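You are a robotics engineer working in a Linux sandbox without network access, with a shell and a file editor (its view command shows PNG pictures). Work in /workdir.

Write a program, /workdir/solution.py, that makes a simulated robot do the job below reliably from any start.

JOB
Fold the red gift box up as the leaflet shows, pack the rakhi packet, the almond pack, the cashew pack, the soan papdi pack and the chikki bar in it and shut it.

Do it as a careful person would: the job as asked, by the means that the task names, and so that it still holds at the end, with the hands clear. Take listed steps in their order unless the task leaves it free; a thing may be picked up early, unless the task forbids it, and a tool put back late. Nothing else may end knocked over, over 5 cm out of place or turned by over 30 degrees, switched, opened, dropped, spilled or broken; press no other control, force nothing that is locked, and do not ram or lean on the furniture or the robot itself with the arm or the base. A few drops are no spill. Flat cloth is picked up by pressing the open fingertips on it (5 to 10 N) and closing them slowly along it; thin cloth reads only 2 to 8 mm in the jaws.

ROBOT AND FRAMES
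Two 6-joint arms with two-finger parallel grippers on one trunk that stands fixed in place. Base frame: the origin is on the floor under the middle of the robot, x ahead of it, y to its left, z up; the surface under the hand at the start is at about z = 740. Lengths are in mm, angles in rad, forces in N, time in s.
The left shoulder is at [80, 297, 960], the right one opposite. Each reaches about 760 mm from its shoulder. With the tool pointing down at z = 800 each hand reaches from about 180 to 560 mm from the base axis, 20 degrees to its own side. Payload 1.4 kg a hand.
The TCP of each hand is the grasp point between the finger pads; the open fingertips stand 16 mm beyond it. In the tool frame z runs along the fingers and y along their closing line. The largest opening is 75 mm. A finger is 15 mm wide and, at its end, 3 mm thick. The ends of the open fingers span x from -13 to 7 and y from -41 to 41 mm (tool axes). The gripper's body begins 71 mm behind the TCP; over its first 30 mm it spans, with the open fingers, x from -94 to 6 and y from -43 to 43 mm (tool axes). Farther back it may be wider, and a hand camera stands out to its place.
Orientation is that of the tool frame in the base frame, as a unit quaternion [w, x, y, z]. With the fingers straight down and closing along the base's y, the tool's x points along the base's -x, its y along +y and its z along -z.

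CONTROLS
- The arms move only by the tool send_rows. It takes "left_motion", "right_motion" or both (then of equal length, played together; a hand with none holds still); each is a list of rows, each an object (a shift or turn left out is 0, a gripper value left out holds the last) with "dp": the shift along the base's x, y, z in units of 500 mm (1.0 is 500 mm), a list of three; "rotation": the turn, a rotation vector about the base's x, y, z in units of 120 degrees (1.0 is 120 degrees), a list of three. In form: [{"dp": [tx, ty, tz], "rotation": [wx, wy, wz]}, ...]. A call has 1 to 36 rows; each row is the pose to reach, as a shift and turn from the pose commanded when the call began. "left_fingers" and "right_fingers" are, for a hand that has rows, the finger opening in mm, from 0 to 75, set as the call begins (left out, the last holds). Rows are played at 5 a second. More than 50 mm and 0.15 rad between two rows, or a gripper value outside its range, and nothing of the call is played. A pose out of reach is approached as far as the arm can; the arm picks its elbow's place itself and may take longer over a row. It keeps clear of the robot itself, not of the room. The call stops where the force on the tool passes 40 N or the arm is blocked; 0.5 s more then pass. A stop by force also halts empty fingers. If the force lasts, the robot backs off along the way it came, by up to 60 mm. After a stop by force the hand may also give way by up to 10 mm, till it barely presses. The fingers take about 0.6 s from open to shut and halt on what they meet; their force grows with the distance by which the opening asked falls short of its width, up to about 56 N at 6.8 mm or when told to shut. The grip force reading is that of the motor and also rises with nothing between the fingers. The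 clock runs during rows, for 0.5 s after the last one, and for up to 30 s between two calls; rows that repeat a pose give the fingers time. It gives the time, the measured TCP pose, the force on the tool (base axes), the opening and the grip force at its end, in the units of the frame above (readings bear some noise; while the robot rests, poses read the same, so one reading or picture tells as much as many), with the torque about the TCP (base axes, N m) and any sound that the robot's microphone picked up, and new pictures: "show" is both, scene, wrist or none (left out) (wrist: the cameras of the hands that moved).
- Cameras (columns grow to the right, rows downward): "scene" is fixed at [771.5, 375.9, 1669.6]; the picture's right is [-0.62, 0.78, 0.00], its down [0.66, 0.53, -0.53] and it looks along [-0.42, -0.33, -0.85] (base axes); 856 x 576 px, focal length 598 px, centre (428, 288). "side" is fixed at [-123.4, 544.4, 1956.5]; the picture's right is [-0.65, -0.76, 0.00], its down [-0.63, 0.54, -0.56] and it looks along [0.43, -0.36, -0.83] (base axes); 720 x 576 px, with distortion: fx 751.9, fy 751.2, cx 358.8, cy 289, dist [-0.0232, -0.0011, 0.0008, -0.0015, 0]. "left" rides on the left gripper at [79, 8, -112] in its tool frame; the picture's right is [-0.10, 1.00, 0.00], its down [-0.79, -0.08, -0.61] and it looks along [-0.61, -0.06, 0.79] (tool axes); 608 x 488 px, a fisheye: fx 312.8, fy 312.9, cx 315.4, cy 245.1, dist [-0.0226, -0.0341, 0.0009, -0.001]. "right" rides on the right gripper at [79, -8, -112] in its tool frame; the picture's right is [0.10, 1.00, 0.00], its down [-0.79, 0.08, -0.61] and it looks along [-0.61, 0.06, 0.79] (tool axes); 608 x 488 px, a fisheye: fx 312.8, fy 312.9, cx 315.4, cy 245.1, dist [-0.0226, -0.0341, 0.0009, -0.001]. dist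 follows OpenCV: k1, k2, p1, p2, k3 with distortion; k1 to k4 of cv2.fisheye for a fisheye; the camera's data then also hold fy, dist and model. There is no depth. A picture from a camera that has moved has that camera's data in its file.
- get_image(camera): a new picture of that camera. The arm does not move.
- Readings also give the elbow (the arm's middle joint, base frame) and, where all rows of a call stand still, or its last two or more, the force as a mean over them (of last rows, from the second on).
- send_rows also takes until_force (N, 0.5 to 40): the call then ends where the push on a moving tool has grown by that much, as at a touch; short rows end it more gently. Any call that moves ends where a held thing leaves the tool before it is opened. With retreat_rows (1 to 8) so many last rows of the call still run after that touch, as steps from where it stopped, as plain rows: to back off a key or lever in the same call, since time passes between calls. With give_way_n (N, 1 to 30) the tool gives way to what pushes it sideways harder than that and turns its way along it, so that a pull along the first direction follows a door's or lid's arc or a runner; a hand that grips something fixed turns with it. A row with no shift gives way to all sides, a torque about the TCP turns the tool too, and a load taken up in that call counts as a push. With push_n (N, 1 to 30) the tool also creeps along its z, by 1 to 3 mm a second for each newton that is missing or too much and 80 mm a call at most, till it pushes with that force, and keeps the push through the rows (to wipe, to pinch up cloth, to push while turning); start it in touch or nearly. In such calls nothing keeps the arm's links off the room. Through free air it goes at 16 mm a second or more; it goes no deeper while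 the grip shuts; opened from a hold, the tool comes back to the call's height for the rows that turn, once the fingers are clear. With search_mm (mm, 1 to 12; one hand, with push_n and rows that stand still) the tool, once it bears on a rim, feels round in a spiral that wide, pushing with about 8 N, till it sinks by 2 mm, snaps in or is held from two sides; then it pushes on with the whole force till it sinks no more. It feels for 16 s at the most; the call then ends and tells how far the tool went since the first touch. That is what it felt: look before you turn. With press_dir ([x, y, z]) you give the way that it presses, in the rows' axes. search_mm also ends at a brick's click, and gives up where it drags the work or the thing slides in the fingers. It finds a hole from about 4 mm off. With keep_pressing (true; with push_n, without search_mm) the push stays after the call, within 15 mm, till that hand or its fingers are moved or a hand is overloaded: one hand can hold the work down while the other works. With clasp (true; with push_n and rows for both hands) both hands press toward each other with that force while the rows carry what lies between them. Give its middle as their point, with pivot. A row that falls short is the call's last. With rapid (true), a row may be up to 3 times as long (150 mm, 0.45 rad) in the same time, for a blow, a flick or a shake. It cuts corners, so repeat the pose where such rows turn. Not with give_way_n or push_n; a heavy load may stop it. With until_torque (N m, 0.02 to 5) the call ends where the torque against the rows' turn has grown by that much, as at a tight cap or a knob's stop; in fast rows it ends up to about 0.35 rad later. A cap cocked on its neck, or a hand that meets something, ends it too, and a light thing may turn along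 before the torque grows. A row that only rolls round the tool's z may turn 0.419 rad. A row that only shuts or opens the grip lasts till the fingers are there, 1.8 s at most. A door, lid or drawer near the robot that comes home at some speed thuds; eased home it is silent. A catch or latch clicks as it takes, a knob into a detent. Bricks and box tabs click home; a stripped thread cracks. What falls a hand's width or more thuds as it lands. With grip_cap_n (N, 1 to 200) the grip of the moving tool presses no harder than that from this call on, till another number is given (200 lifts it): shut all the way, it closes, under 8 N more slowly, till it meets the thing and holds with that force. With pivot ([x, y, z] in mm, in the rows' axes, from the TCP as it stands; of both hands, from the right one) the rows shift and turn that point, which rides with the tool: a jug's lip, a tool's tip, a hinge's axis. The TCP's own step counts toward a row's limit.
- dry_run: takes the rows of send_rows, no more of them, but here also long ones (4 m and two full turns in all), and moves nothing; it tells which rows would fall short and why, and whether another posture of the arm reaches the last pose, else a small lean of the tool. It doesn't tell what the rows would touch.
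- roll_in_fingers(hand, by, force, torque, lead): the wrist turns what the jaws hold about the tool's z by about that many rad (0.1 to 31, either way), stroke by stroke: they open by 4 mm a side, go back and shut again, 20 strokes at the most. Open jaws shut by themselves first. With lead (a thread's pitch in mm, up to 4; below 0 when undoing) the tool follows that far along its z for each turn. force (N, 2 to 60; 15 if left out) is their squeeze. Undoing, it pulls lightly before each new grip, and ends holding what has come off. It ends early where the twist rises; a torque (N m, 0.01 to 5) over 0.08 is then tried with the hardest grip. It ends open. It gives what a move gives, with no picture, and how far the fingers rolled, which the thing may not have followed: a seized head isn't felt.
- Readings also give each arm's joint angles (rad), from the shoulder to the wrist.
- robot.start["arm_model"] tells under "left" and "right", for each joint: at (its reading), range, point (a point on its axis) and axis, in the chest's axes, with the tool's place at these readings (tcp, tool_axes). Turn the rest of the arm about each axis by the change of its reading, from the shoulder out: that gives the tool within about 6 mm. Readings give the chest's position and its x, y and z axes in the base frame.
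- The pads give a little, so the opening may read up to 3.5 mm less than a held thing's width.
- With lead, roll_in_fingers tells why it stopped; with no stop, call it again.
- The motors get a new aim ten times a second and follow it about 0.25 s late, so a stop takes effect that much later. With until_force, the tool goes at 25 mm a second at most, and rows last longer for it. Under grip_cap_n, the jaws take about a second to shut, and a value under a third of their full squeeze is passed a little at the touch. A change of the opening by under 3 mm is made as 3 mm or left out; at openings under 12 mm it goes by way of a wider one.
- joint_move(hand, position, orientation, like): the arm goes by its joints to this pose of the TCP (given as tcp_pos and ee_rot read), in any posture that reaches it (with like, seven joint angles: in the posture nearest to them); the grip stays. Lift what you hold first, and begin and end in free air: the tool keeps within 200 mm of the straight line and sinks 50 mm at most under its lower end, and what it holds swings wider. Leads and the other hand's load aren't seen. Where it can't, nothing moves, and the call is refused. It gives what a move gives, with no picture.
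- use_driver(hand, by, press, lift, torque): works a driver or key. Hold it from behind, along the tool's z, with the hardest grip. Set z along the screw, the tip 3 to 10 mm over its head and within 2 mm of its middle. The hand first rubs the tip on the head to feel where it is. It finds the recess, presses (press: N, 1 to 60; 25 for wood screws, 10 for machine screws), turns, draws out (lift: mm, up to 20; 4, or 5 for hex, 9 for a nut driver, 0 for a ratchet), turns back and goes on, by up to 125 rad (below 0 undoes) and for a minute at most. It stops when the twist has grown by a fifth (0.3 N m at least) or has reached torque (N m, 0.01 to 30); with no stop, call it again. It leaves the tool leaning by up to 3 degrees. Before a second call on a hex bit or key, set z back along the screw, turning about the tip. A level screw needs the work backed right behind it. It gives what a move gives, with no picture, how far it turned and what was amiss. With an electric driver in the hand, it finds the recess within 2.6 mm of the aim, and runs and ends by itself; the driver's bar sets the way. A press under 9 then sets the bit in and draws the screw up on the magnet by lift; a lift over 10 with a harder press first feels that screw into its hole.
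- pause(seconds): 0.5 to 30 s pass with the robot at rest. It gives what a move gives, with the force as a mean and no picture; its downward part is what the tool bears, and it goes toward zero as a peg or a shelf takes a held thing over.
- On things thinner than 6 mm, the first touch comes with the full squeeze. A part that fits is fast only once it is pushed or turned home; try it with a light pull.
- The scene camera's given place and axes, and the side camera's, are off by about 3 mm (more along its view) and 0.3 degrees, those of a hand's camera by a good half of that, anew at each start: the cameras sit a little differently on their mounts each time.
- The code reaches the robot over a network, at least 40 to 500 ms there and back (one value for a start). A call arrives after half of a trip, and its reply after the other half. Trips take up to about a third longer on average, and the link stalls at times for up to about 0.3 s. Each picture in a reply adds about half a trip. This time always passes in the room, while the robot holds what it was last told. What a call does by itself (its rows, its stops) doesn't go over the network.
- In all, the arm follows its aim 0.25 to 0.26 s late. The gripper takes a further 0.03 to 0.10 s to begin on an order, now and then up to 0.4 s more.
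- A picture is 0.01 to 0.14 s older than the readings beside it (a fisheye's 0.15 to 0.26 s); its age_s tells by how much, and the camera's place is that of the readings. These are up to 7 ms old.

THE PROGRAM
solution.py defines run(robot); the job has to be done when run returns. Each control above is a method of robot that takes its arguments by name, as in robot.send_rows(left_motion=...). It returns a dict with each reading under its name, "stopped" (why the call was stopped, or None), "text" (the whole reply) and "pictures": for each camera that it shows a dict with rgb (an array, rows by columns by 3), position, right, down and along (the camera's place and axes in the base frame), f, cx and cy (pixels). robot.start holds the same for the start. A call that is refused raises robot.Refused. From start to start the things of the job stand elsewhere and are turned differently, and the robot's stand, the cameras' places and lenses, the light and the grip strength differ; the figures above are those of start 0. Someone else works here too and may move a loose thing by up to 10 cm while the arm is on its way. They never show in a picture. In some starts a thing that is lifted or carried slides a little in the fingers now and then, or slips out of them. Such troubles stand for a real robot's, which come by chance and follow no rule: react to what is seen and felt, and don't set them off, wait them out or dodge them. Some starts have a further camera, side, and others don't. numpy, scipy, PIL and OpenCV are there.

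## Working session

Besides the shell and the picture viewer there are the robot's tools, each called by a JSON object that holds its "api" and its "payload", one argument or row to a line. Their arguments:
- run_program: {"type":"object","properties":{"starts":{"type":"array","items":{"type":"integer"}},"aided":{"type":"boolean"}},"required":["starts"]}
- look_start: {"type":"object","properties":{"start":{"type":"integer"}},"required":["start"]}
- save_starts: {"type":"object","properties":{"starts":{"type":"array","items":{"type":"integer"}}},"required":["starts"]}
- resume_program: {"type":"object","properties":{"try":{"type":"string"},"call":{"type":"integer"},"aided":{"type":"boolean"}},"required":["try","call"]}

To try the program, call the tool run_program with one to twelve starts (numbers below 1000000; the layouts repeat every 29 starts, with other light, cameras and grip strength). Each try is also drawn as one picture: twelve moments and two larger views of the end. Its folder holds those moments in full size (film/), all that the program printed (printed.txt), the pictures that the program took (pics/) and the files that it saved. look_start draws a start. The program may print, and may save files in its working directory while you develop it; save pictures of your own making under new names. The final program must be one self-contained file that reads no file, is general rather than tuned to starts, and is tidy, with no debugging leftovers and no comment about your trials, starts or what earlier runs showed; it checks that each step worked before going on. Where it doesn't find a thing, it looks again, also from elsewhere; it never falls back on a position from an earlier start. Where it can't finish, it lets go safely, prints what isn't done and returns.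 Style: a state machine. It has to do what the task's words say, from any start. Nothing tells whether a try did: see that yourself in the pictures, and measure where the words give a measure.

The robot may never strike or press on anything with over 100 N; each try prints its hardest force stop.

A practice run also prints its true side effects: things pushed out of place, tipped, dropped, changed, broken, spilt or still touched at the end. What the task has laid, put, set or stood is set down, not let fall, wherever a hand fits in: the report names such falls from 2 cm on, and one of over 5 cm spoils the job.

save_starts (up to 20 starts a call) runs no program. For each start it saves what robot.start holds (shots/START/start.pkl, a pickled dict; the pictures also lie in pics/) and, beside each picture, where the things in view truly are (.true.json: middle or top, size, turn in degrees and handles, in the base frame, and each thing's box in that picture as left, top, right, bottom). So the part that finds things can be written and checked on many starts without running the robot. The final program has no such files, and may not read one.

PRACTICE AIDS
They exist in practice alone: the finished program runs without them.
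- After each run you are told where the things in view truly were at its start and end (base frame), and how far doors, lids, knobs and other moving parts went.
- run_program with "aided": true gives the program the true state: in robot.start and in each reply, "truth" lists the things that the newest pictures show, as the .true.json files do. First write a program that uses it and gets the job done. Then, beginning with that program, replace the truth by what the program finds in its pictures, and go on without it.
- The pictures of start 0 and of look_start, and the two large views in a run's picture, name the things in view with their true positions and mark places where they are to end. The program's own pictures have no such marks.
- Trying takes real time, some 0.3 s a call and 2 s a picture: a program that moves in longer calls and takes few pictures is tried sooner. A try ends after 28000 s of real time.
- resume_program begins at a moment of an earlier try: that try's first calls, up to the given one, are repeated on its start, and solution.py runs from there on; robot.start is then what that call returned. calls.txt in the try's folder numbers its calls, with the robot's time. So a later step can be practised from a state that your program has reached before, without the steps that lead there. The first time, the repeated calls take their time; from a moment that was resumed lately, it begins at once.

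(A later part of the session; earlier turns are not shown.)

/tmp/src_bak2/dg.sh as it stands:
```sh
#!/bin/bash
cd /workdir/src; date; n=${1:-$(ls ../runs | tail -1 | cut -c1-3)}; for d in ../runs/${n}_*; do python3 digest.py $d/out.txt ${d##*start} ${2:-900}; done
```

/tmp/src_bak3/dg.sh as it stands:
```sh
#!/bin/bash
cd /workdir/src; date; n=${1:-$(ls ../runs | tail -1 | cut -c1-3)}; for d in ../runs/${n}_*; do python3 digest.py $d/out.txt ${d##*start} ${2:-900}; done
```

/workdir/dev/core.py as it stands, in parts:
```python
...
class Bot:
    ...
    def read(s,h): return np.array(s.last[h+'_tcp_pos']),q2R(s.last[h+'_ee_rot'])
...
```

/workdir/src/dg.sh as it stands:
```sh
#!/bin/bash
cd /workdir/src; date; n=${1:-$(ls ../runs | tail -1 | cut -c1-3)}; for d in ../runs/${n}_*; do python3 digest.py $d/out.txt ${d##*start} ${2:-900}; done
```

{"api": "run_program", "payload": {
  "starts": [30,31,33,34,36,38,40,49],
  "aided": true
}}

```text
start 30: the program ran to its end; ended at 1200 s after 519 calls; force stops 1, the hardest at 40 N; side effects: none; picture: runs/054_start30/film.png
truly, at the start (base frame, mm): red gift box middle [479.0, 5.0, 741.0], turned 179.0 degrees; rakhi packet middle [337.0, 292.0, 748.0], turned -92.0 degrees; red gift box inside top [479.0, 3.0, 743.0], turned 179.0 degrees; almond pack middle [432.0, 383.0, 750.0], turned 160.0 degrees; cashew pack middle [711.0, 218.0, 750.0], turned -159.0 degrees; soan papdi pack middle [525.0, 281.0, 750.0], turned -178.0 degrees; chikki bar middle [322.0, -445.0, 748.0], turned -1.0 degrees; red gift box lid flap middle [475.0, -320.0, 741.0], turned to 0.0 degrees (shut 90.0, open 0.0); red gift box right lid wing middle [358.0, -218.0, 741.0], turned to 0.0 degrees (shut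 90.0, open 0.0); red gift box lid middle [476.0, -216.0, 741.0], turned to 0.0 degrees (shut 90.0, open 0.0); red gift box left lid wing middle [594.0, -221.0, 741.0], turned to 0.0 degrees (shut 90.0, open 0.0); red gift box right back ear middle [349.0, -106.0, 741.0], turned to 0.0 degrees (shut 90.0, open 0.0); red gift box back wall middle [477.0, -108.0, 741.0], turned to -0.0 degrees (shut 90.0, open 0.0)
truly, at the end (base frame, mm): red gift box middle [414.0, 9.0, 741.0], turned -161.0 degrees; rakhi packet middle [353.0, 294.0, 748.0], turned -180.0 degrees; red gift box inside top [415.0, 7.0, 743.0], turned -161.0 degrees; almond pack middle [432.0, 383.0, 750.0], turned 160.0 degrees; cashew pack middle [711.0, 218.0, 750.0], turned -159.0 degrees; soan papdi pack middle [531.0, 314.0, 750.0], turned 180.0 degrees; chikki bar middle [322.0, -445.0, 748.0], turned -1.0 degrees; red gift box right lid wing middle [379.0, -240.0, 754.0], turned to 38.3 degrees (shut 90.0, open 0.0); red gift box lid flap middle [518.0, -299.0, 742.0], turned to 0.2 degrees (shut 90.0, open 0.0); red gift box wall top middle [387.0, 88.0, 795.0], turned to 81.6 degrees (shut 90.0, open 0.0); red gift box lid middle [485.0, -201.0, 741.0], turned to 0.0 degrees (shut 90.0, open 0.0); red gift box right back ear middle [372.0, -94.0, 768.0], turned to 89.5 degrees (shut 90.0, open 0.0); red gift box front wall middle [386.0, 91.0, 768.0], turned to 89.5 degrees (shut 90.0, open 0.0); red gift box inner wall middle [389.0, 84.0, 769.0], turned to 97.6 degrees (shut 90.0, open 0.0); red gift box back wall middle [450.0, -99.0, 741.0], turned to -0.0 degrees (shut 90.0, open 0.0); red gift box right side middle [318.0, -24.0, 768.0], turned to 89.1 degrees (shut 90.0, open 0.0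)
truly, parts that move: red gift box lid flap turns from 90 (shut) to 0 (open) degrees: 0 at the start, 0 to 0.3 on the way, 0.2 at the end; red gift box right lid wing turns from 90 (shut) to 0 (open) degrees: 0 at the start, 0 to 64.6 on the way, 38.3 at the end; red gift box lid turns from 90 (shut) to 0 (open) degrees: 0 at the start, -0.2 to 10.6 on the way, 0 at the end; red gift box left lid wing turns from 90 (shut) to 0 (open) degrees: 0 at the start, 0 to 172 on the way, 96.4 at the end; red gift box right back ear turns from 90 (shut) to 0 (open) degrees: 0 at the start, -76.6 to 172 on the way, 89.5 at the end; red gift box back wall turns from 90 (shut) to 0 (open) degrees: -0 at the start, -1.9 to 4.8 on the way, -0 at the end; red gift box right front ear turns from 90 (shut) to 0 (open) degrees: -0 at the start, -78.9 to 171.4 on the way, 89.6 at the end; red gift box front wall turns from 90 (shut) to 0 (open) degrees: -0 at the start, -0.2 to 90.5 on the way, 89.5 at the end
Trouble: the carton does not look as expected
Giving up: could not slide the carton within reach
Not done: folding the wings and the flap, folding the back wall, shutting the lid, packing the rakhi packet, packing the almond pack, packing the cashew pack, packing the soan papdi pack, packing the chikki bar

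start 31: the program ran to its end; ended at 661 s after 336 calls; force stops 0; side effects: none; picture: runs/054_start31/film.png
truly, at the start (base frame, mm): red gift box middle [480.0, 141.0, 741.0], turned 149.0 degrees; rakhi packet middle [525.0, 490.0, 748.0], turned -24.0 degrees; red gift box inside top [480.0, 140.0, 743.0], turned 149.0 degrees; almond pack middle [557.0, 329.0, 753.0], turned 178.0 degrees; cashew pack middle [378.0, 386.0, 750.0], turned -137.0 degrees; soan papdi pack middle [689.0, 343.0, 750.0], turned 165.0 degrees; chikki bar middle [562.0, -331.0, 748.0], turned -140.0 degrees; red gift box right lid wing middle [264.0, 9.0, 741.0], turned to 0.0 degrees (shut 90.0, open 0.0); red gift box lid middle [366.0, -48.0, 741.0], turned to 0.0 degrees (shut 90.0, open 0.0); red gift box lid flap middle [313.0, -137.0, 741.0], turned to 0.0 degrees (shut 90.0, open 0.0); red gift box right back ear middle [313.0, 111.0, 741.0], turned to 0.0 degrees (shut 90.0, open 0.0); red gift box back wall middle [422.0, 44.0, 741.0], turned to 0.0 degrees (shut 90.0, open 0.0); red gift box left lid wing middle [465.0, -112.0, 741.0], turned to 0.0 degrees (shut 90.0, open 0.0); red gift box right side middle [371.0, 207.0, 741.0], turned to 0.0 degrees (shut 90.0, open 0.0); red gift box left back ear middle [532.0, -21.0, 741.0], turned to 0.0 degrees (shut 90.0, open 0.0); red gift box left side middle [590.0, 75.0, 742.0], turned to -0.0 degrees (shut 90.0, open 0.0)
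truly, at the end (base frame, mm): red gift box middle [396.0, 3.0, 742.0], turned -176.0 degrees; rakhi packet middle [525.0, 490.0, 748.0], turned -24.0 degrees; red gift box inside top [396.0, 1.0, 743.0], turned -176.0 degrees; almond pack middle [387.0, 491.0, 750.0], turned 179.0 degrees; cashew pack middle [378.0, 386.0, 750.0], turned -137.0 degrees; soan papdi pack middle [689.0, 343.0, 750.0], turned 165.0 degrees; chikki bar middle [609.0, -349.0, 748.0], turned 180.0 degrees; red gift box lid middle [410.0, -218.0, 741.0], turned to 0.0 degrees (shut 90.0, open 0.0); red gift box lid flap middle [416.0, -322.0, 742.0], turned to 0.2 degrees (shut 90.0, open 0.0); red gift box right lid wing middle [293.0, -229.0, 742.0], turned to 0.2 degrees (shut 90.0, open 0.0); red gift box right back ear middle [329.0, -87.0, 768.0], turned to 86.7 degrees (shut 90.0, open 0.0); red gift box wall top middle [391.0, 86.0, 796.0], turned to 70.1 degrees (shut 90.0, open 0.0); red gift box back wall middle [403.0, -111.0, 742.0], turned to -0.0 degrees (shut 90.0, open 0.0); red gift box left lid wing middle [527.0, -214.0, 742.0], turned to 0.3 degrees (shut 90.0, open 0.0); red gift box right front ear middle [319.0, 81.0, 768.0], turned to 89.6 degrees (shut 90.0, open 0.0); red gift box front wall middle [391.0, 89.0, 768.0], turned to 89.7 degrees (shut 90.0, open 0.0)
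truly, parts that move: red gift box right lid wing turns from 90 (shut) to 0 (open) degrees: 0 at the start, 0 to 0.3 on the way, 0.2 at the end; red gift box lid turns from 90 (shut) to 0 (open) degrees: 0 at the start, -0.2 to 2.5 on the way, 0 at the end; red gift box lid flap turns from 90 (shut) to 0 (open) degrees: 0 at the start, 0 to 0.3 on the way, 0.2 at the end; red gift box right back ear turns from 90 (shut) to 0 (open) degrees: 0 at the start, -78.9 to 170.9 on the way, 86.7 at the end; red gift box back wall turns from 90 (shut) to 0 (open) degrees: 0 at the start, -3.2 to 0.3 on the way, -0 at the end; red gift box left lid wing turns from 90 (shut) to 0 (open) degrees: 0 at the start, 0 to 0.4 on the way, 0.3 at the end; red gift box right side turns from 90 (shut) to 0 (open) degrees: 0 at the start, -0.2 to 161.4 on the way, 89.2 at the end; red gift box left back ear turns from 90 (shut) to 0 (open) degrees: 0 at the start, -63.4 to 161.2 on the way, 82.4 at the end
Giving up: could not click the tabs home
Not done: locking the front wall, folding the wings and the flap, folding the back wall, shutting the lid, packing the rakhi packet, packing the almond pack, packing the cashew pack, packing the soan papdi pack, packing the chikki bar

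start 33: the program ran to its end; ended at 371 s after 168 calls; force stops 0; side effects: none; picture: runs/054_start33/film.png
truly, at the start (base frame, mm): red gift box middle [511.0, 121.0, 741.0], turned -166.0 degrees; rakhi packet middle [768.0, 241.0, 748.0], turned -104.0 degrees; red gift box inside top [512.0, 120.0, 743.0], turned -166.0 degrees; almond pack middle [418.0, 408.0, 750.0], turned -21.0 degrees; cashew pack middle [494.0, 289.0, 753.0], turned -11.0 degrees; soan papdi pack middle [623.0, 465.0, 750.0], turned -134.0 degrees; chikki bar middle [558.0, -393.0, 748.0], turned -139.0 degrees; red gift box right back ear middle [414.0, -18.0, 741.0], turned to 0.0 degrees (shut 90.0, open 0.0); red gift box right side middle [387.0, 91.0, 741.0], turned to -0.0 degrees (shut 90.0, open 0.0); red gift box right lid wing middle [451.0, -125.0, 741.0], turned to 0.0 degrees (shut 90.0, open 0.0); red gift box right front ear middle [360.0, 200.0, 742.0], turned to -0.0 degrees (shut 90.0, open 0.0); red gift box back wall middle [538.0, 12.0, 741.0], turned to 0.0 degrees (shut 90.0, open 0.0); red gift box lid middle [564.0, -93.0, 741.0], turned to 0.0 degrees (shut 90.0, open 0.0); red gift box front wall middle [484.0, 231.0, 741.0], turned to -0.0 degrees (shut 90.0, open 0.0); red gift box lid flap middle [589.0, -194.0, 741.0], turned to 0.0 degrees (shut 90.0, open 0.0); red gift box wall top middle [477.0, 260.0, 741.0], turned to 0.0 degrees (shut 90.0, open 0.0)
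truly, at the end (base frame, mm): red gift box middle [410.0, 27.0, 742.0], turned -176.0 degrees; rakhi packet middle [768.0, 241.0, 748.0], turned -104.0 degrees; red gift box inside top [410.0, 25.0, 743.0], turned -176.0 degrees; almond pack middle [418.0, 408.0, 750.0], turned -21.0 degrees; cashew pack middle [474.0, 488.0, 750.0], turned 0.0 degrees; soan papdi pack middle [623.0, 465.0, 750.0], turned -134.0 degrees; chikki bar middle [558.0, -393.0, 748.0], turned -139.0 degrees; red gift box right lid wing middle [310.0, -206.0, 742.0], turned to 0.3 degrees (shut 90.0, open 0.0); red gift box lid flap middle [435.0, -297.0, 742.0], turned to 0.4 degrees (shut 90.0, open 0.0); red gift box inner wall middle [397.0, 199.0, 746.0], turned to 7.6 degrees (shut 90.0, open 0.0); red gift box wall top middle [399.0, 170.0, 742.0], turned to 1.9 degrees (shut 90.0, open 0.0); red gift box lid middle [427.0, -194.0, 741.0], turned to 0.0 degrees (shut 90.0, open 0.0); red gift box right front ear middle [274.0, 129.0, 741.0], turned to 0.0 degrees (shut 90.0, open 0.0); red gift box front wall middle [401.0, 140.0, 742.0], turned to 0.1 degrees (shut 90.0, open 0.0); red gift box right back ear middle [291.0, -95.0, 741.0], turned to 0.5 degrees (shut 90.0, open 0.0); red gift box back wall middle [419.0, -86.0, 742.0], turned to -0.0 degrees (shut 90.0, open 0.0)
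truly, parts that move: red gift box right back ear turns from 90 (shut) to 0 (open) degrees: 0 at the start, 0 to 0.5 on the way, 0.5 at the end; red gift box right side turns from 90 (shut) to 0 (open) degrees: -0 at the start, -1.2 to 0.8 on the way, -0.9 at the end; red gift box right lid wing turns from 90 (shut) to 0 (open) degrees: 0 at the start, 0 to 0.4 on the way, 0.3 at the end; red gift box right front ear turns from 90 (shut) to 0 (open) degrees: -0 at the start, -0 to -0 on the way, 0 at the end; red gift box back wall turns from 90 (shut) to 0 (open) degrees: 0 at the start, -0.2 to 0.2 on the way, -0 at the end; red gift box lid turns from 90 (shut) to 0 (open) degrees: 0 at the start, -0.1 to 0.1 on the way, 0 at the end; red gift box front wall turns from 90 (shut) to 0 (open) degrees: -0 at the start, -0.3 to 0.2 on the way, 0.1 at the end; red gift box lid flap turns from 90 (shut) to 0 (open) degrees: 0 at the start, 0 to 0.4 on the way, 0.4 at the end
Giving up: could not fold the side+
Not done: folding the sides up, folding the ears in, folding the front wall, locking the front wall, folding the wings and the flap, folding the back wall, shutting the lid, packing the rakhi packet, packing the almond pack, packing the cashew pack, packing the soan papdi pack, packing the chikki bar

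start 34: the program ran to its end; ended at 880 s after 446 calls; force stops 0; side effects: none; picture: runs/054_start34/film.png
truly, at the start (base frame, mm): red gift box middle [414.0, 66.0, 741.0], turned -165.0 degrees; rakhi packet middle [273.0, 323.0, 748.0], turned 95.0 degrees; red gift box inside top [414.0, 65.0, 743.0], turned -165.0 degrees; almond pack middle [575.0, 325.0, 750.0], turned -105.0 degrees; cashew pack middle [341.0, 450.0, 750.0], turned -84.0 degrees; soan papdi pack middle [472.0, 391.0, 750.0], turned -17.0 degrees; chikki bar middle [452.0, -343.0, 748.0], turned 175.0 degrees; red gift box inner wall middle [368.0, 233.0, 741.0], turned to -0.0 degrees (shut 90.0, open 0.0); red gift box wall top middle [376.0, 204.0, 741.0], turned to -0.0 degrees (shut 90.0, open 0.0); red gift box right lid wing middle [359.0, -181.0, 741.0], turned to 0.0 degrees (shut 90.0, open 0.0); red gift box front wall middle [384.0, 176.0, 741.0], turned to -0.0 degrees (shut 90.0, open 0.0); red gift box lid flap middle [499.0, -247.0, 741.0], turned to 0.0 degrees (shut 90.0, open 0.0); red gift box left front ear middle [508.0, 209.0, 741.0], turned to -0.0 degrees (shut 90.0, open 0.0); red gift box right front ear middle [261.0, 141.0, 741.0], turned to -0.0 degrees (shut 90.0, open 0.0); red gift box lid middle [472.0, -147.0, 741.0], turned to 0.0 degrees (shut 90.0, open 0.0); red gift box right back ear middle [320.0, -76.0, 741.0], turned to 0.0 degrees (shut 90.0, open 0.0)
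truly, at the end (base frame, mm): red gift box middle [409.0, 79.0, 741.0], turned -179.0 degrees; red gift box wall top middle [408.0, 163.0, 795.0], turned to 87.6 degrees (shut 90.0, open 0.0); red gift box front wall middle [408.0, 166.0, 768.0], turned to 89.5 degrees (shut 90.0, open 0.0); red gift box lid flap middle [408.0, 154.0, 776.0], turned to 88.4 degrees (shut 90.0, open 0.0); red gift box inner wall middle [408.0, 159.0, 769.0], turned to 91.6 degrees (shut 90.0, open 0.0); red gift box right lid wing middle [313.0, 75.0, 776.0], turned to 92.9 degrees (shut 90.0, open 0.0); red gift box right side middle [307.0, 78.0, 768.0], turned to 89.6 degrees (shut 90.0, open 0.0); red gift box lid middle [409.0, 72.0, 796.0], turned to 91.1 degrees (shut 90.0, open 0.0); red gift box left lid wing middle [505.0, 77.0, 776.0], turned to 93.3 degrees (shut 90.0, open 0.0); red gift box right back ear middle [338.0, -5.0, 768.0], turned to 89.5 degrees (shut 90.0, open 0.0); red gift box left side middle [511.0, 80.0, 768.0], turned to 89.6 degrees (shut 90.0, open 0.0); red gift box back wall middle [410.0, -9.0, 768.0], turned to 87.5 degrees (shut 90.0, open 0.0)
truly, parts that move: red gift box inner wall turns from 90 (shut) to 0 (open) degrees: -0 at the start, -0.3 to 107.4 on the way, 91.6 at the end; red gift box wall top turns from 90 (shut) to 0 (open) degrees: -0 at the start, -0 to 97.5 on the way, 87.6 at the end; red gift box right lid wing turns from 90 (shut) to 0 (open) degrees: 0 at the start, 0 to 172 on the way, 92.9 at the end; red gift box front wall turns from 90 (shut) to 0 (open) degrees: -0 at the start, -0.3 to 90.5 on the way, 89.5 at the end; red gift box lid flap turns from 90 (shut) to 0 (open) degrees: 0 at the start, 0 to 155.6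 on the way, 88.4 at the end; red gift box left front ear turns from 90 (shut) to 0 (open) degrees: -0 at the start, -68.3 to 172 on the way, 89.6 at the end; red gift box right front ear turns from 90 (shut) to 0 (open) degrees: -0 at the start, -78.8 to 170.2 on the way, 89.6 at the end; red gift box lid turns from 90 (shut) to 0 (open) degrees: 0 at the start, -1.6 to 91.9 on the way, 91.1 at the end
The box is folded, packed and shut.

start 36: the program ran to its end; ended at 1070 s after 540 calls; force stops 1, the hardest at 40 N; side effects: none; picture: runs/054_start36/film.png
truly, at the start (base frame, mm): red gift box middle [449.0, 114.0, 741.0], turned -164.0 degrees; rakhi packet middle [364.0, 400.0, 748.0], turned -158.0 degrees; red gift box inside top [449.0, 112.0, 743.0], turned -164.0 degrees; almond pack middle [496.0, 412.0, 750.0], turned 179.0 degrees; cashew pack middle [372.0, 296.0, 753.0], turned -99.0 degrees; soan papdi pack middle [513.0, 321.0, 752.0], turned 172.0 degrees; chikki bar middle [339.0, -257.0, 748.0], turned 132.0 degrees; red gift box inner wall middle [403.0, 280.0, 741.0], turned to 0.0 degrees (shut 90.0, open 0.0); red gift box wall top middle [411.0, 252.0, 741.0], turned to -0.0 degrees (shut 90.0, open 0.0); red gift box front wall middle [419.0, 223.0, 741.0], turned to -0.0 degrees (shut 90.0, open 0.0); red gift box right front ear middle [295.0, 188.0, 742.0], turned to -0.0 degrees (shut 90.0, open 0.0); red gift box right lid wing middle [396.0, -134.0, 741.0], turned to 0.0 degrees (shut 90.0, open 0.0); red gift box left front ear middle [542.0, 256.0, 742.0], turned to -0.0 degrees (shut 90.0, open 0.0); red gift box right side middle [325.0, 79.0, 741.0], turned to -0.0 degrees (shut 90.0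, open 0.0); red gift box lid flap middle [536.0, -199.0, 741.0], turned to 0.0 degrees (shut 90.0, open 0.0); red gift box left side middle [572.0, 148.0, 741.0], turned to 0.0 degrees (shut 90.0, open 0.0)
truly, at the end (base frame, mm): red gift box middle [423.0, 27.0, 741.0], turned 168.0 degrees; rakhi packet middle [364.0, 400.0, 748.0], turned -158.0 degrees; red gift box inside top [423.0, 25.0, 743.0], turned 168.0 degrees; almond pack middle [496.0, 412.0, 750.0], turned 179.0 degrees; cashew pack middle [328.0, 487.0, 750.0], turned 1.0 degrees; soan papdi pack middle [448.0, 508.0, 750.0], turned 91.0 degrees; chikki bar middle [412.0, -393.0, 748.0], turned -180.0 degrees; red gift box lid flap middle [356.0, -291.0, 742.0], turned to 0.2 degrees (shut 90.0, open 0.0); red gift box lid middle [377.0, -190.0, 741.0], turned to -0.0 degrees (shut 90.0, open 0.0); red gift box right lid wing middle [262.0, -169.0, 742.0], turned to 0.3 degrees (shut 90.0, open 0.0); red gift box wall top middle [440.0, 109.0, 795.0], turned to 82.5 degrees (shut 90.0, open 0.0); red gift box left lid wing middle [492.0, -217.0, 745.0], turned to 9.6 degrees (shut 90.0, open 0.0); red gift box right front ear middle [369.0, 123.0, 768.0], turned to 89.6 degrees (shut 90.0, open 0.0); red gift box front wall middle [441.0, 112.0, 768.0], turned to 89.5 degrees (shut 90.0, open 0.0); red gift box inner wall middle [439.0, 105.0, 769.0], turned to 96.7 degrees (shut 90.0, open 0.0); red gift box back wall middle [400.0, -84.0, 741.0], turned to 0.0 degrees (shut 90.0, open 0.0)
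truly, parts that move: red gift box inner wall turns from 90 (shut) to 0 (open) degrees: 0 at the start, -0.4 to 107.9 on the way, 96.7 at the end; red gift box wall top turns from 90 (shut) to 0 (open) degrees: -0 at the start, -0 to 97.4 on the way, 82.5 at the end; red gift box front wall turns from 90 (shut) to 0 (open) degrees: -0 at the start, -0.3 to 90.5 on the way, 89.5 at the end; red gift box right front ear turns from 90 (shut) to 0 (open) degrees: -0 at the start, -78.9 to 172 on the way, 89.6 at the end; red gift box right lid wing turns from 90 (shut) to 0 (open) degrees: 0 at the start, 0 to 0.3 on the way, 0.3 at the end; red gift box left front ear turns from 90 (shut) to 0 (open) degrees: -0 at the start, -46 to 170.2 on the way, 89.6 at the end; red gift box right side turns from 90 (shut) to 0 (open) degrees: -0 at the start, -0 to 161.5 on the way, 89.5 at the end; red gift box lid flap turns from 90 (shut) to 0 (open) degrees: 0 at the start, 0 to 0.3 on the way, 0.2 at the end
Giving up: could not slide the carton within reach
Not done: folding the wings and the flap, folding the back wall, shutting the lid, packing the rakhi packet, packing the almond pack, packing the cashew pack, packing the soan papdi pack, packing the chikki bar

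start 38: the program ran to its end; ended at 366 s after 174 calls; force stops 0; side effects: none; picture: runs/054_start38/film.png
truly, at the start (base frame, mm): red gift box middle [505.0, 154.0, 741.0], turned -175.0 degrees; rakhi packet middle [477.0, 357.0, 751.0], turned -43.0 degrees; red gift box inside top [505.0, 152.0, 743.0], turned -175.0 degrees; almond pack middle [462.0, 487.0, 750.0], turned 60.0 degrees; cashew pack middle [766.0, 411.0, 750.0], turned 24.0 degrees; soan papdi pack middle [655.0, 414.0, 750.0], turned -145.0 degrees; chikki bar middle [678.0, -257.0, 748.0], turned 119.0 degrees; red gift box right back ear middle [387.0, 31.0, 741.0], turned to 0.0 degrees (shut 90.0, open 0.0); red gift box right lid wing middle [406.0, -80.0, 741.0], turned to 0.0 degrees (shut 90.0, open 0.0); red gift box right side middle [377.0, 143.0, 741.0], turned to 0.0 degrees (shut 90.0, open 0.0); red gift box right front ear middle [368.0, 255.0, 741.0], turned to -0.0 degrees (shut 90.0, open 0.0); red gift box back wall middle [514.0, 41.0, 741.0], turned to 0.0 degrees (shut 90.0, open 0.0); red gift box lid middle [523.0, -67.0, 741.0], turned to 0.0 degrees (shut 90.0, open 0.0); red gift box inner wall middle [491.0, 326.0, 741.0], turned to 0.0 degrees (shut 90.0, open 0.0); red gift box wall top middle [493.0, 296.0, 741.0], turned to -0.0 degrees (shut 90.0, open 0.0); red gift box front wall middle [496.0, 266.0, 741.0], turned to -0.0 degrees (shut 90.0, open 0.0)
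truly, at the end (base frame, mm): red gift box middle [417.0, 31.0, 741.0], turned -173.0 degrees; rakhi packet middle [416.0, 591.0, 748.0], turned 0.0 degrees; red gift box inside top [417.0, 29.0, 743.0], turned -173.0 degrees; almond pack middle [462.0, 487.0, 750.0], turned 60.0 degrees; cashew pack middle [766.0, 411.0, 750.0], turned 24.0 degrees; soan papdi pack middle [655.0, 414.0, 750.0], turned -145.0 degrees; chikki bar middle [678.0, -257.0, 748.0], turned 119.0 degrees; red gift box right lid wing middle [330.0, -207.0, 742.0], turned to 0.2 degrees (shut 90.0, open 0.0); red gift box inner wall middle [395.0, 201.0, 746.0], turned to 5.1 degrees (shut 90.0, open 0.0); red gift box lid flap middle [459.0, -291.0, 742.0], turned to 0.3 degrees (shut 90.0, open 0.0); red gift box wall top middle [399.0, 173.0, 742.0], turned to 3.8 degrees (shut 90.0, open 0.0); red gift box lid middle [446.0, -189.0, 742.0], turned to -0.1 degrees (shut 90.0, open 0.0); red gift box right front ear middle [276.0, 126.0, 742.0], turned to 0.1 degrees (shut 90.0, open 0.0); red gift box front wall middle [402.0, 143.0, 742.0], turned to 0.1 degrees (shut 90.0, open 0.0); red gift box right back ear middle [305.0, -97.0, 742.0], turned to 0.2 degrees (shut 90.0, open 0.0); red gift box left front ear middle [517.0, 155.0, 766.0], turned to -19.6 degrees (shut 90.0, open 0.0)
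truly, parts that move: red gift box right back ear turns from 90 (shut) to 0 (open) degrees: 0 at the start, 0 to 0.2 on the way, 0.2 at the end; red gift box right lid wing turns from 90 (shut) to 0 (open) degrees: 0 at the start, 0 to 0.2 on the way, 0.2 at the end; red gift box right side turns from 90 (shut) to 0 (open) degrees: 0 at the start, -1.1 to 0.7 on the way, 0.1 at the end; red gift box right front ear turns from 90 (shut) to 0 (open) degrees: -0 at the start, -0 to 0.2 on the way, 0.1 at the end; red gift box back wall turns from 90 (shut) to 0 (open) degrees: 0 at the start, 0 to 0.2 on the way, 0.1 at the end; red gift box lid turns from 90 (shut) to 0 (open) degrees: 0 at the start, -0.2 to 0 on the way, -0.1 at the end; red gift box inner wall turns from 90 (shut) to 0 (open) degrees: 0 at the start, -0.4 to 23.4 on the way, 5.1 at the end; red gift box wall top turns from 90 (shut) to 0 (open) degrees: -0 at the start, -0 to 16.7 on the way, 3.8 at the end
Giving up: could not fold the side+
Not done: folding the sides up, folding the ears in, folding the front wall, locking the front wall, folding the wings and the flap, folding the back wall, shutting the lid, packing the rakhi packet, packing the almond pack, packing the cashew pack, packing the soan papdi pack, packing the chikki bar

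start 40: the program ran to its end; ended at 720 s after 356 calls; force stops 0; side effects: none; picture: runs/054_start40/film.png
truly, at the start (base frame, mm): red gift box middle [498.0, 4.0, 742.0], turned 142.0 degrees; rakhi packet middle [706.0, 250.0, 748.0], turned 27.0 degrees; red gift box inside top [497.0, 3.0, 743.0], turned 142.0 degrees; almond pack middle [370.0, 219.0, 750.0], turned -59.0 degrees; cashew pack middle [473.0, 288.0, 750.0], turned -145.0 degrees; soan papdi pack middle [461.0, 400.0, 750.0], turned -166.0 degrees; chikki bar middle [580.0, -465.0, 748.0], turned 11.0 degrees; red gift box right front ear middle [467.0, 172.0, 742.0], turned to -0.0 degrees (shut 90.0, open 0.0); red gift box right side middle [397.0, 84.0, 742.0], turned to -0.0 degrees (shut 90.0, open 0.0); red gift box lid flap middle [296.0, -251.0, 742.0], turned to -0.0 degrees (shut 90.0, open 0.0); red gift box left lid wing middle [451.0, -245.0, 742.0], turned to 0.0 degrees (shut 90.0, open 0.0); red gift box front wall middle [568.0, 93.0, 742.0], turned to -0.0 degrees (shut 90.0, open 0.0); red gift box right back ear middle [328.0, -5.0, 742.0], turned to -0.0 degrees (shut 90.0, open 0.0); red gift box wall top middle [587.0, 117.0, 742.0], turned to -0.0 degrees (shut 90.0, open 0.0); red gift box lid middle [361.0, -169.0, 742.0], turned to 0.1 degrees (shut 90.0, open 0.0); red gift box inner wall middle [605.0, 140.0, 742.0], turned to 0.0 degrees (shut 90.0, open 0.0)
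truly, at the end (base frame, mm): red gift box middle [384.0, 9.0, 741.0], turned 179.0 degrees; rakhi packet middle [706.0, 250.0, 748.0], turned 27.0 degrees; red gift box inside top [384.0, 7.0, 743.0], turned 179.0 degrees; almond pack middle [368.0, 330.0, 750.0], turned 1.0 degrees; cashew pack middle [487.0, 312.0, 750.0], turned -180.0 degrees; soan papdi pack middle [461.0, 400.0, 750.0], turned -166.0 degrees; chikki bar middle [580.0, -465.0, 748.0], turned 11.0 degrees; red gift box right lid wing middle [263.0, -215.0, 742.0], turned to 0.2 degrees (shut 90.0, open 0.0); red gift box lid flap middle [379.0, -316.0, 742.0], turned to 0.2 degrees (shut 90.0, open 0.0); red gift box lid middle [381.0, -213.0, 741.0], turned to 0.0 degrees (shut 90.0, open 0.0); red gift box wall top middle [385.0, 92.0, 795.0], turned to 82.9 degrees (shut 90.0, open 0.0); red gift box front wall middle [385.0, 95.0, 768.0], turned to 89.5 degrees (shut 90.0, open 0.0); red gift box inner wall middle [385.0, 88.0, 769.0], turned to 96.2 degrees (shut 90.0, open 0.0); red gift box right back ear middle [310.0, -75.0, 768.0], turned to 88.1 degrees (shut 90.0, open 0.0); red gift box back wall middle [382.0, -105.0, 741.0], turned to -0.0 degrees (shut 90.0, open 0.0); red gift box left lid wing middle [498.0, -218.0, 744.0], turned to 6.7 degrees (shut 90.0, open 0.0)
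truly, parts that move: red gift box right front ear turns from 90 (shut) to 0 (open) degrees: -0 at the start, -76.8 to 172 on the way, 89.6 at the end; red gift box right side turns from 90 (shut) to 0 (open) degrees: -0 at the start, -0 to 161.5 on the way, 89.7 at the end; red gift box lid flap turns from 90 (shut) to 0 (open) degrees: -0 at the start, -0 to 0.2 on the way, 0.2 at the end; red gift box left lid wing turns from 90 (shut) to 0 (open) degrees: 0 at the start, 0 to 25.8 on the way, 6.7 at the end; red gift box front wall turns from 90 (shut) to 0 (open) degrees: -0 at the start, -0.2 to 90.5 on the way, 89.5 at the end; red gift box right back ear turns from 90 (shut) to 0 (open) degrees: -0 at the start, -78.8 to 171.6 on the way, 88.1 at the end; red gift box wall top turns from 90 (shut) to 0 (open) degrees: -0 at the start, -0 to 97.8 on the way, 82.9 at the end; red gift box lid turns from 90 (shut) to 0 (open) degrees: 0.1 at the start, -0.2 to 1.1 on the way, 0 at the end
Giving up: could not pry up the wing-
Not done: folding the wings and the flap, folding the back wall, shutting the lid, packing the rakhi packet, packing the almond pack, packing the cashew pack, packing the soan papdi pack, packing the chikki bar

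start 49: the program ran to its end; ended at 452 s after 237 calls; force stops 0; side effects: none; picture: runs/054_start49/film.png
truly, at the start (base frame, mm): red gift box middle [446.0, -209.0, 742.0], turned 21.0 degrees; rakhi packet middle [378.0, 416.0, 748.0], turned -30.0 degrees; red gift box inside top [445.0, -208.0, 743.0], turned 21.0 degrees; almond pack middle [406.0, 214.0, 750.0], turned 129.0 degrees; cashew pack middle [561.0, 292.0, 750.0], turned -29.0 degrees; soan papdi pack middle [531.0, 171.0, 750.0], turned -18.0 degrees; chikki bar middle [344.0, -427.0, 748.0], turned -56.0 degrees; red gift box left back ear middle [286.0, -149.0, 742.0], turned to -0.0 degrees (shut 90.0, open 0.0); red gift box left lid wing middle [257.0, -40.0, 742.0], turned to 0.0 degrees (shut 90.0, open 0.0); red gift box back wall middle [406.0, -103.0, 742.0], turned to -0.1 degrees (shut 90.0, open 0.0); red gift box left side middle [326.0, -254.0, 742.0], turned to -0.0 degrees (shut 90.0, open 0.0); red gift box lid middle [368.0, -2.0, 742.0], turned to 0.1 degrees (shut 90.0, open 0.0); red gift box left front ear middle [365.0, -360.0, 742.0], turned to -0.0 degrees (shut 90.0, open 0.0); red gift box lid flap middle [332.0, 95.0, 742.0], turned to -0.0 degrees (shut 90.0, open 0.0); red gift box right back ear middle [526.0, -59.0, 742.0], turned to -0.0 degrees (shut 90.0, open 0.0); red gift box front wall middle [485.0, -315.0, 742.0], turned to -0.0 degrees (shut 90.0, open 0.0)
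truly, at the end (base frame, mm): red gift box middle [413.0, -20.0, 741.0], turned -4.0 degrees; rakhi packet middle [378.0, 416.0, 748.0], turned -30.0 degrees; red gift box inside top [413.0, -18.0, 743.0], turned -4.0 degrees; almond pack middle [447.0, 485.0, 750.0], turned 180.0 degrees; cashew pack middle [506.0, 387.0, 750.0], turned 0.0 degrees; soan papdi pack middle [604.0, 328.0, 750.0], turned 0.0 degrees; chikki bar middle [502.0, -467.0, 748.0], turned 0.0 degrees; red gift box left lid wing middle [312.0, 213.0, 742.0], turned to 0.2 degrees (shut 90.0, open 0.0); red gift box lid flap middle [436.0, 304.0, 742.0], turned to 0.4 degrees (shut 90.0, open 0.0); red gift box inner wall middle [400.0, -192.0, 746.0], turned to 8.1 degrees (shut 90.0, open 0.0); red gift box lid middle [429.0, 201.0, 742.0], turned to -0.1 degrees (shut 90.0, open 0.0); red gift box wall top middle [402.0, -163.0, 742.0], turned to 1.7 degrees (shut 90.0, open 0.0); red gift box left front ear middle [277.0, -123.0, 743.0], turned to 0.2 degrees (shut 90.0, open 0.0); red gift box front wall middle [404.0, -133.0, 742.0], turned to 0.0 degrees (shut 90.0, open 0.0); red gift box left back ear middle [293.0, 102.0, 743.0], turned to 0.2 degrees (shut 90.0, open 0.0); red gift box back wall middle [421.0, 93.0, 742.0], turned to 0.1 degrees (shut 90.0, open 0.0)
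truly, parts that move: red gift box left back ear turns from 90 (shut) to 0 (open) degrees: -0 at the start, -0 to 0.2 on the way, 0.2 at the end; red gift box left lid wing turns from 90 (shut) to 0 (open) degrees: 0 at the start, 0 to 0.3 on the way, 0.2 at the end; red gift box back wall turns from 90 (shut) to 0 (open) degrees: -0.1 at the start, -0.1 to 0.1 on the way, 0.1 at the end; red gift box left side turns from 90 (shut) to 0 (open) degrees: -0 at the start, -0 to 3 on the way, 3 at the end; red gift box lid turns from 90 (shut) to 0 (open) degrees: 0.1 at the start, -0.1 to 0.1 on the way, -0.1 at the end; red gift box left front ear turns from 90 (shut) to 0 (open) degrees: -0 at the start, -0 to 0.2 on the way, 0.2 at the end; red gift box lid flap turns from 90 (shut) to 0 (open) degrees: -0 at the start, -0 to 0.5 on the way, 0.4 at the end; red gift box right back ear turns from 90 (shut) to 0 (open) degrees: -0 at the start, -41.6 to 0.2 on the way, -29.2 at the end
Giving up: could not fold the side-
Not done: folding the sides up, folding the ears in, folding the front wall, locking the front wall, folding the wings and the flap, folding the back wall, shutting the lid, packing the rakhi packet, packing the almond pack, packing the cashew pack, packing the soan papdi pack, packing the chikki bar
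```

```bash
cd /workdir/src && ./dg.sh
```

```text
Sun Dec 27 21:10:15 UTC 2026
30 ^Rl ^Sl slide slide SIDES [STOP r 5 (left F 40 N (the readings are from aft] [TROUBLE the carton does not look as expected] [STOP None ['right hand out of reach, approached ] ^Sl slide slide slide slide slide slide slide slide slide slide fS+ e- a- e+ [OOR fold the ear aft+] [relocate (0, -25, 3) 0.44] dragr a+ sS- sS+ fFr tuck pW- fW- fW- pW+ dragl fW+ dragl fW+ dragl fW+ fW+ [GIVE UP could not slide the carton within reach] END FLAPS t 1199.8
31 ^Kr ^Al ^Kr ^Kr slide slide slide SIDES fS+ fS+ fS+ fS+ e- a- e+ [OOR fold the ear aft+] [relocate (0, -25, 3) 0.48] ^Kr dragr a+ sS- sS+ fFr tuck [HEARD r 2 (left held thing left the tool; the co] [STOP r 2 (left held thing left the tool; the com] click click click click [GIVE UP could not click the tabs home] END LOCK t 661.3
33 ^Cl slide slide SIDES fS+ fS+ fS+ fS+ slide slide [GIVE UP could not fold the side+] END SIDES t 370.6
34 ^Kr slide pI pS- pS- fS- pS+ fS+ EARS sS- sS+ FRONT pW- fW- fW- pW+ fW+ pF fF fB [OOR shut the lid] [relocate (0, 55, 0) 1.28] dragl ^Rl ^Al ^Cl ^Cl ^Sl ^Kr shut OK 880
36 ^Sl ^Cl ^Kr slide pI pS-! [STOP r 6 (left arm was blocked; the commanded po] fS-! pS+ fS+ EARS sS- sS+ fFr tuck [HEARD r 6 (left held thing left the tool; the co] [STOP r 6 (left held thing left the tool; the com] pW- [STOP None ["right hand out of reach, approached ] [STOP None ["right hand out of reach, approached ] pW- pW- pW- pW- fW- dragl fW- dragl fW- [STOP r 9 (left F 40 N (the readings are from aft] dragl dragl dragl dragl dragl dragl dragl dragl dragl dragl dragl dragl dragl [GIVE UP could not slide the carton within reach] END FLAPS t 1070.3
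38 ^Rl slide slide slide pI pS- pS-! [STOP r 6 (left arm was blocked (hand on somethin] fS- fS+ fS+ fS+ fS+ fS+ [GIVE UP could not fold the side+] END SIDES t 366.2
40 ^Cl ^Al slide slide slide pI pS-! [STOP r 6 (left arm was blocked (hand on somethin] fS- fS+ e- [OOR fold the ear aft-] [relocate (-12, -25, 0) -0.12] dragr a- e+ a+ sS- sS+ fFr tuck [HEARD r 6 (left held thing left the tool; the co] [STOP r 6 (left held thing left the tool; the com] pW- [STOP None ['right hand out of reach, approached ] [STOP None ['right hand out of reach, approached ] [STOP None ['right hand out of reach, approached ] [STOP None ['right hand out of reach, approached ] [STOP None ['right hand out of reach, approached ] pW- fW- pW- fW- pW- pW- dragl pW- [GIVE UP could not pry up the wing-] END FLAPS t 719.5
49 ^Kr ^Cl ^Al ^Sl slide slide slide pI pS+! pS+! [STOP r 6 (right arm was blocked; the commanded p] pS+! [STOP r 6 (right arm was blocked (hand on somethi] fS+ fS- fS- fS- fS- fS- [GIVE UP could not fold the side-] END SIDES t 452.2
```

```bash
cd /workdir/runs; for r in 054_start33 054_start49; do echo $r; grep -v settle $r/out.txt | awk '/FOLD THE SIDE/{n++} n>=2 && n<=3' | grep -v scan | head -26 | cut -c1-210; done
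```

```text
054_start33
76 t=171 FOLD THE SIDE+  right score 0.97 at [131.  61.  11.] z [0.19, 0.52, -0.84] x [0.2, -0.9, -0.5] | left score 1.09 at [-36. -64.  20.] z [-0.22, -0.45, -0.87] x [0.4, 0.8, -0.5] gap 42
78 see left 169/197  [-0.1 -3.3] -0.7 
79   press left 24 [-2.3  1.1 26. ]
80 see right 152/161  [-0.1 -3.1] -0.7 
81   hook [ 46.4  62.1 -16. ] aim [ 49.1  58.  -16. ] w 75.0 g 0.3 F [7. 1. 1.] tr 32 0.11  [411.0, 38.0, 741.0] -175.0 
82   sweep [-21.6  51.4  52.5] aim [ 8.4 58.  39.1] w 75.0 g 0.0 F [2. 2. 1.] tr 2 0.01  [414.0, 36.0, 741.0] -174.0 
83   sweep [-64.3  92.6  -3.4] aim [-38.6  58.   12.9] w 74.8 g 0.0 F [ 4.  1. 18.] tr 56 0.15  [414.0, 36.0, 741.0] -174.0 
84   more [-64.5  92.8  -3.6] aim [-38.6  58.    9.9] w 74.8 g 0.1 F [ 4.  2. 20.] tr 56 0.14  [414.0, 36.0, 741.0] -174.0 
87 see right 124/183  [-2.1 -1.3] -0.8 side+=92/-1 fore+=-33/0 aft+=-43/0
88 see scene 116/131  [-2.  -2.6] -0.4 side+=94/-1 fore+=-33/0 aft+=-44/0
89 see side 98/114  [-1.7 -2.6] -0.4 side+=94/-1 fore+=-33/0 aft+=-45/0
89 CK SIDES [412.  33.] -174 top=2 inner=7 aft+=-45 side-=85 fore-=-31 aft-=-30
89 t=204 FOLD THE SIDE+  right score 1.04 at [131.  61.  10.] z [0.17, 0.52, -0.84] x [0.2, -0.8, -0.5] | left score 1.13 at [-36. -64.  20.] z [-0.21, -0.46, -0.87] x [0.4, 0.8, -0.5] gap 42
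91 see left 177/211  [-1.2 -3.1] -0.3 aft+=-45/0
92   press left 24 [-0.2 -0.2 26.2]
93 see right 122/161  [-1.2 -3. ] -0.2 aft+=-45/0
94   hook [ 46.1  61.6 -17.3] aim [ 49.1  58.  -17.3] w 75.0 g 0.3 F [6. 1. 0.] tr 34 0.11  [414.0, 36.0, 741.0] -174.0 
95   sweep [-20.4  51.   52.8] aim [ 8.9 58.  39. ] w 75.0 g 0.1 F [3. 2. 0.] tr 3 0.01  [416.0, 34.0, 741.0] -173.0 
96   sweep [-65.4  92.3  -2.8] aim [-38.6  58.   12.9] w 74.8 g 0.1 F [ 2.  0. 15.] tr 56 0.15  [416.0, 34.0, 741.0] -173.0 
97   more [-65.3  92.1  -3.1] aim [-38.6  58.    9.9] w 74.8 g 0.0 F [ 4.  0. 18.] tr 56 0.14  [416.0, 34.0, 741.0] -173.0 
100 see right 125/191 LOW [-2.2 -1.1] -0.3 side+=92/-1 fore+=-33/0 aft+=-43/0
101 see scene 116/131  [-1.6 -2.2] -0.1 side+=93/-1 fore+=-33/0 aft+=-44/0
102 see side 88/108  [-1.5 -2.2] -0.2 side+=93/-1 fore+=-33/0 aft+=-44/0
102 CK SIDES [415.  31.] -173 top=2 inner=7 aft+=-44 side-=84 fore-=-31 aft-=-30
054_start49
161 t=291 FOLD THE SIDE-  left score 0.93 at [-131.   61.   11.] z [0.23, -0.5, -0.84] x [0.1, 0.9, -0.5] | right score 1.07 at [ 37. -62.  20.] z [0.26, 0.0, -0.97] x [-1.0, -0.0, -0.3] gap 39
163 see right 152/152  [ 3.5 -0.2] 0.4 
164   press right 24 [-1.  -2.5 26. ]
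165 see left 129/142  [ 3.4 -0.1] 0.4 
167   hook [ 46.  -61.9 -15.9] aim [ 49.1 -58.  -16.5] w 74.9 g 2.0 F [ 4. -1. -2.] tr 30 0.10  [404.0, -27.0, 741.0] 0.0 
168   sweep [-18.6 -49.4  52.5] aim [  8.6 -58.   39. ] w 74.7 g 0.0 F [ 3. -2.  1.] tr 2 0.01  [406.0, -26.0, 741.0] -1.0 
169   sweep [-60.4 -95.   -2.8] aim [-38.6 -58.   12.9] w 74.3 g 0.1 F [ 4. -2. 17.] tr 54 0.16  [406.0, -26.0, 741.0] -1.0 
170   more [-60.5 -95.1  -3. ] aim [-38.6 -58.    9.9] w 74.3 g 0.1 F [ 4. -2. 19.] tr 54 0.15  [406.0, -26.0, 741.0] -1.0 
173 see left 100/161 LOW [ 2.4 -0.8] 0.9 side-=91/0 fore-=-33/0 aft-=-44/0
174 see scene 189/252  [ 2.7 -0. ] 0.7 side-=92/0 fore-=-33/0 aft-=-44/0
175 see side 199/224  [2.8 0.1] 0.6 side-=91/0 fore-=-44/0 aft-=-44/0
175 CK SIDES [409. -26.] 0 top=2 inner=7 side+=84 fore+=-28 aft+=-29 aft-=-2
175 t=323 FOLD THE SIDE-  left score 1.14 at [-131.   61.   11.] z [0.22, -0.5, -0.84] x [0.1, 0.9, -0.5] | right score 1.12 at [ 37. -62.  20.] z [0.26, -0.0, -0.97] x [-1.0, 0.0, -0.3] gap 39
177 see left 178/186  [2.6 0.2] 0.6 
178   press right 24 [-1.4 -1.8 26.3]
179 see left 127/138  [2.6 0.2] 0.6 
181   hook [ 46.7 -63.3 -15.4] aim [ 49.1 -58.  -16.3] w 74.9 g 2.1 F [ 5. -1. -1.] tr 33 0.10  [406.0, -26.0, 741.0] -1.0 
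182   sweep [-21.1 -51.1  52.4] aim [  8.5 -58.   39. ] w 74.7 g 0.1 F [ 1. -0. -1.] tr 3 0.01  [408.0, -24.0, 741.0] -2.0 
183   sweep [-63.  -97.   -2.7] aim [-38.6 -58.   12.9] w 74.3 g 0.1 F [ 2. -1. 16.] tr 54 0.16  [408.0, -24.0, 741.0] -2.0 
184   more [-62.9 -96.6  -2.9] aim [-38.6 -58.    9.9] w 74.3 g 0.0 F [ 5. -2. 18.] tr 54 0.15  [408.0, -24.0, 741.0] -2.0 
187 see left 105/165 LOW [ 1.4 -1.6] 0.8 side-=91/0 fore-=-33/0 aft-=-43/0
188 see scene 190/253  [ 2.1 -0.4] 0.6 side-=92/0 fore-=-33/0 aft-=-44/0
189 see side 202/225  [ 2.3 -0.2] 0.5 side-=92/0 fore-=-41/0 aft-=-45/0
189 CK SIDES [410. -24.] -2 top=2 inner=7 side+=84 fore+=-28 aft+=-29
```

```bash
cd /workdir/runs; cat > /workdir/src/fl.py <<'EOF'
import sys,glob,re
pat=sys.argv[1]; keys=sys.argv[2].split(',')
for f in sorted(sum((glob.glob(f'/workdir/runs/{r}*/out.txt') for r in sys.argv[3:]),[])):
    L=open(f).read().split('\n')
    for i,l in enumerate(L):
        m=re.match(r'(\d+) t=\d+ ('+pat+r'\S*)  (l|r)\w+ score (\S+) at (\[.*?\]) z (\[.*?\])',l)
        if not m: continue
        out=[]; ck=[k for k in L[:i] if ' CK ' in k][-1]
        for k in L[i+1:]:
            if ' CK ' in k: break
            n=re.match(r'\d+   (\w+)[ \d]* (\[.*?\]) aim (\[.*?\]) w (\S+) g (\S+) F (\[.*?\]) tr \S+ \S+ (.*?)(\[|$)',k)
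            if n and n[1] in keys: out.append(f"{n[1]} {n[2]} g{n[5]} {n[7]}")
        nxt=[k for k in L[i:] if ' CK ' in k]
        name=m[2].split()[-1].lower(); res=re.search(re.escape(name)+r'=(\S+)',nxt[0]) if nxt else None
        print(re.sub(' +',' ',' '.join([f.split('/')[-2].replace('_start',':'),m[1],name,m[3],m[4],re.search(r'\[.*?\]',ck)[0],m[5],m[6],'=>',res[1] if res else '0','|',*out])).replace('. ',' ').replace('.]',']'))
EOF
python3 ../src/fl.py "FOLD THE SIDE" hook 054 044 | awk '!s[$1 $3 $4 $15]++' | cut -c1-150
```

```text
044:29 94 side- l 1.05 [388 27] [-131 -61 23] [-0.13, -0.51, -0.85] => 86 | hook [46 57.9 -4.4] g0.2 side-=8 
044:29 121 side+ l 0.38 [388 28] [129 -61 18] [0.04, -0.5, -0.87] => 87 | hook [ 49.4 -60.8 -3.7] g0.4 side+=8 
044:31 92 side- l 0.83 [407 33] [-131 -62 23] [-0.16, -0.5, -0.85] => 89 | hook [46.8 57.7 -4.3] g0.1 side-=8 
044:31 107 side+ l 0.46 [404 33] [131 -61 11] [0.22, -0.5, -0.84] => 3 | hook [ 44.9 -63.2 -16.2] g0.3 
044:31 121 side+ l 0.82 [404 31] [131 -61 14] [0.21, -0.5, -0.84] => 20 | hook [ 45 -61.2 -15.4] g0.0 
044:31 172 side+ r 1.28 [408 27] [128 61 29] [0.24, 0.49, -0.84] => 86 | hook [41.5 56.8 3.3] g1.8 side+=22 
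044:33 73 side- l 0.92 [411 28] [-131 -62 23] [-0.13, -0.5, -0.85] => 90 | hook [48.9 57.3 -3.4] g0.6 side-=9 
044:33 86 side+ r 0.97 [407 29] [131 61 11] [0.2, 0.51, -0.84] => 87 | hook [ 45.8 60.9 -17.3] g0.1 
044:36 93 side- l 0.47 [415 22] [-131 -62 23] [-0.13, -0.5, -0.85] => 89 | hook [46.6 58.1 -4.4] g1.0 side-=9 
044:36 120 side+ r 1.37 [410 23] [129 61 23] [0.13, 0.51, -0.85] => 88 | hook [45.9 66 -5.3] g0.0 side+=11 
044:37 91 side- l 1.42 [384 28] [-131 -61 23] [-0.12, -0.51, -0.85] => 88 | hook [45.8 57.8 -3.2] g0.6 side-=10 
044:37 117 side+ r -0.77 [380 28] [128 61 18] [-0.02, 0.5, -0.87] => 89 | hook [47.7 63.3 -5 ] g0.1 side+=12 
044:49 135 side+ r 0.36 [409 -29] [131 -62 23] [-0.15, 0.5, -0.85] => 90 | hook [ 46.9 -60.4 -4.5] g1.5 side+=8 
044:49 150 side- l 0.85 [408 -28] [-131 61 11] [0.23, -0.5, -0.84] => 86 | hook [ 46 -62.2 -17 ] g2.4 
054:30 70 side- l -0.17 [409 29] [-130 -61 21] [-0.1, -0.5, -0.86] => 87 | hook [46.9 57.1 -4.1] g0.3 side-=8 
054:30 96 side+ l 1.27 [405 30] [130 -61 23] [0.16, -0.5, -0.85] => 120 | hook [ 61.7 -64.4 -2.9] g0.1 side+=12 
054:30 226 side+ r 1.23 [414 25] [131 61 23] [0.17, 0.49, -0.85] => 89 | hook [47.2 67.2 -4.5] g0.3 side+=7 
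054:31 100 side- l 0.10 [405 31] [-130 -61 21] [-0.1, -0.5, -0.86] => 86 | hook [47.4 59.2 -4.8] g2.9 side-=8 
054:31 115 side+ l 0.56 [403 31] [131 -61 12] [0.16, -0.5, -0.85] => 2 | hook [ 45.7 -61.8 -13.1] g2.1 
054:31 156 side+ l 0.69 [403 30] [131 -61 12] [0.22, -0.5, -0.84] => 8 | hook [ 45.8 -64.8 -14.8] g2.1 
054:31 170 side+ l 0.87 [403 30] [130 -61 18] [0.22, -0.5, -0.84] => 87 | hook [ 45.8 -59.8 -6.4] g2.1 side+=7 
054:33 62 side- l -0.23 [416 32] [-129 -61 18] [0.0, -0.5, -0.87] => 85 | hook [49.6 56.5 -2.9] g0.6 side-=8 
054:33 76 side+ r 0.97 [411 35] [131 61 11] [0.19, 0.52, -0.84] => 0 | hook [ 46.4 62.1 -16 ] g0.3 
054:34 71 side- l 0.20 [406 28] [-130 -61 21] [-0.05, -0.51, -0.86] => 86 | hook [47.6 58.6 -3.3] g2.6 side-=11 
054:34 99 side+ l 1.27 [405 27] [130 -61 23] [0.19, -0.49, -0.85] => 87 | hook [ 54.9 -65.5 -6.6] g0.3 side+=12 
054:36 82 side- r -0.74 [420 25] [-129 61 18] [-0.03, 0.5, -0.87] => 86 | hook [ 47.6 -58.7 -5.9] g1.6 side-=9 
054:36 113 side+ r 1.29 [417 25] [130 61 23] [0.15, 0.5, -0.85] => 88 | hook [45.7 63.3 -3.9] g1.8 side+=10 
054:38 84 side- l -0.47 [415 30] [-129 -61 18] [-0.01, -0.5, -0.87] => 82 | hook [49 60.5 -3.4] g0.8 side-=10 
054:38 99 side+ r 0.99 [407 33] [131 61 12] [0.19, 0.51, -0.84] => 0 | hook [ 45.6 62.4 -15.4] g0.1 
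054:38 141 side+ r 1.05 [412 29] [131 61 10] [0.17, 0.52, -0.84] => 31 | hook [ 45.8 61.5 -16 ] g0.0 
054:38 155 side+ r 1.34 [414 28] [124 61 38] [0.16, 0.52, -0.84] => 32 | hook [15.8 55.4 17 ] g0.0 
054:40 89 side- r -0.06 [410 29] [-129 61 18] [-0.01, 0.5, -0.87] => 85 | hook [ 48.4 -58.3 -5.1] g0.2 side-=8 
054:40 105 side+ l 0.97 [408 28] [131 -61 11] [0.21, -0.51, -0.84] => 88 | hook [ 47.3 -60.1 -17 ] g0.2 
054:49 146 side+ l -0.38 [406 -28] [129 61 18] [-0.01, -0.5, -0.87] => 85 | hook [45.7 57.6 -4.4] g2.1 side+=15 
054:49 161 side- l 0.93 [408 -27] [-131 61 11] [0.23, -0.5, -0.84] => 0 | hook [ 46 -61.9 -15.9] g2.0 
054:49 217 side- l 1.12 [413 -21] [-131 61 11] [0.2, -0.51, -0.84] => 3 | hook [ 46.3 -59.6 -15.5] g2.6 
```

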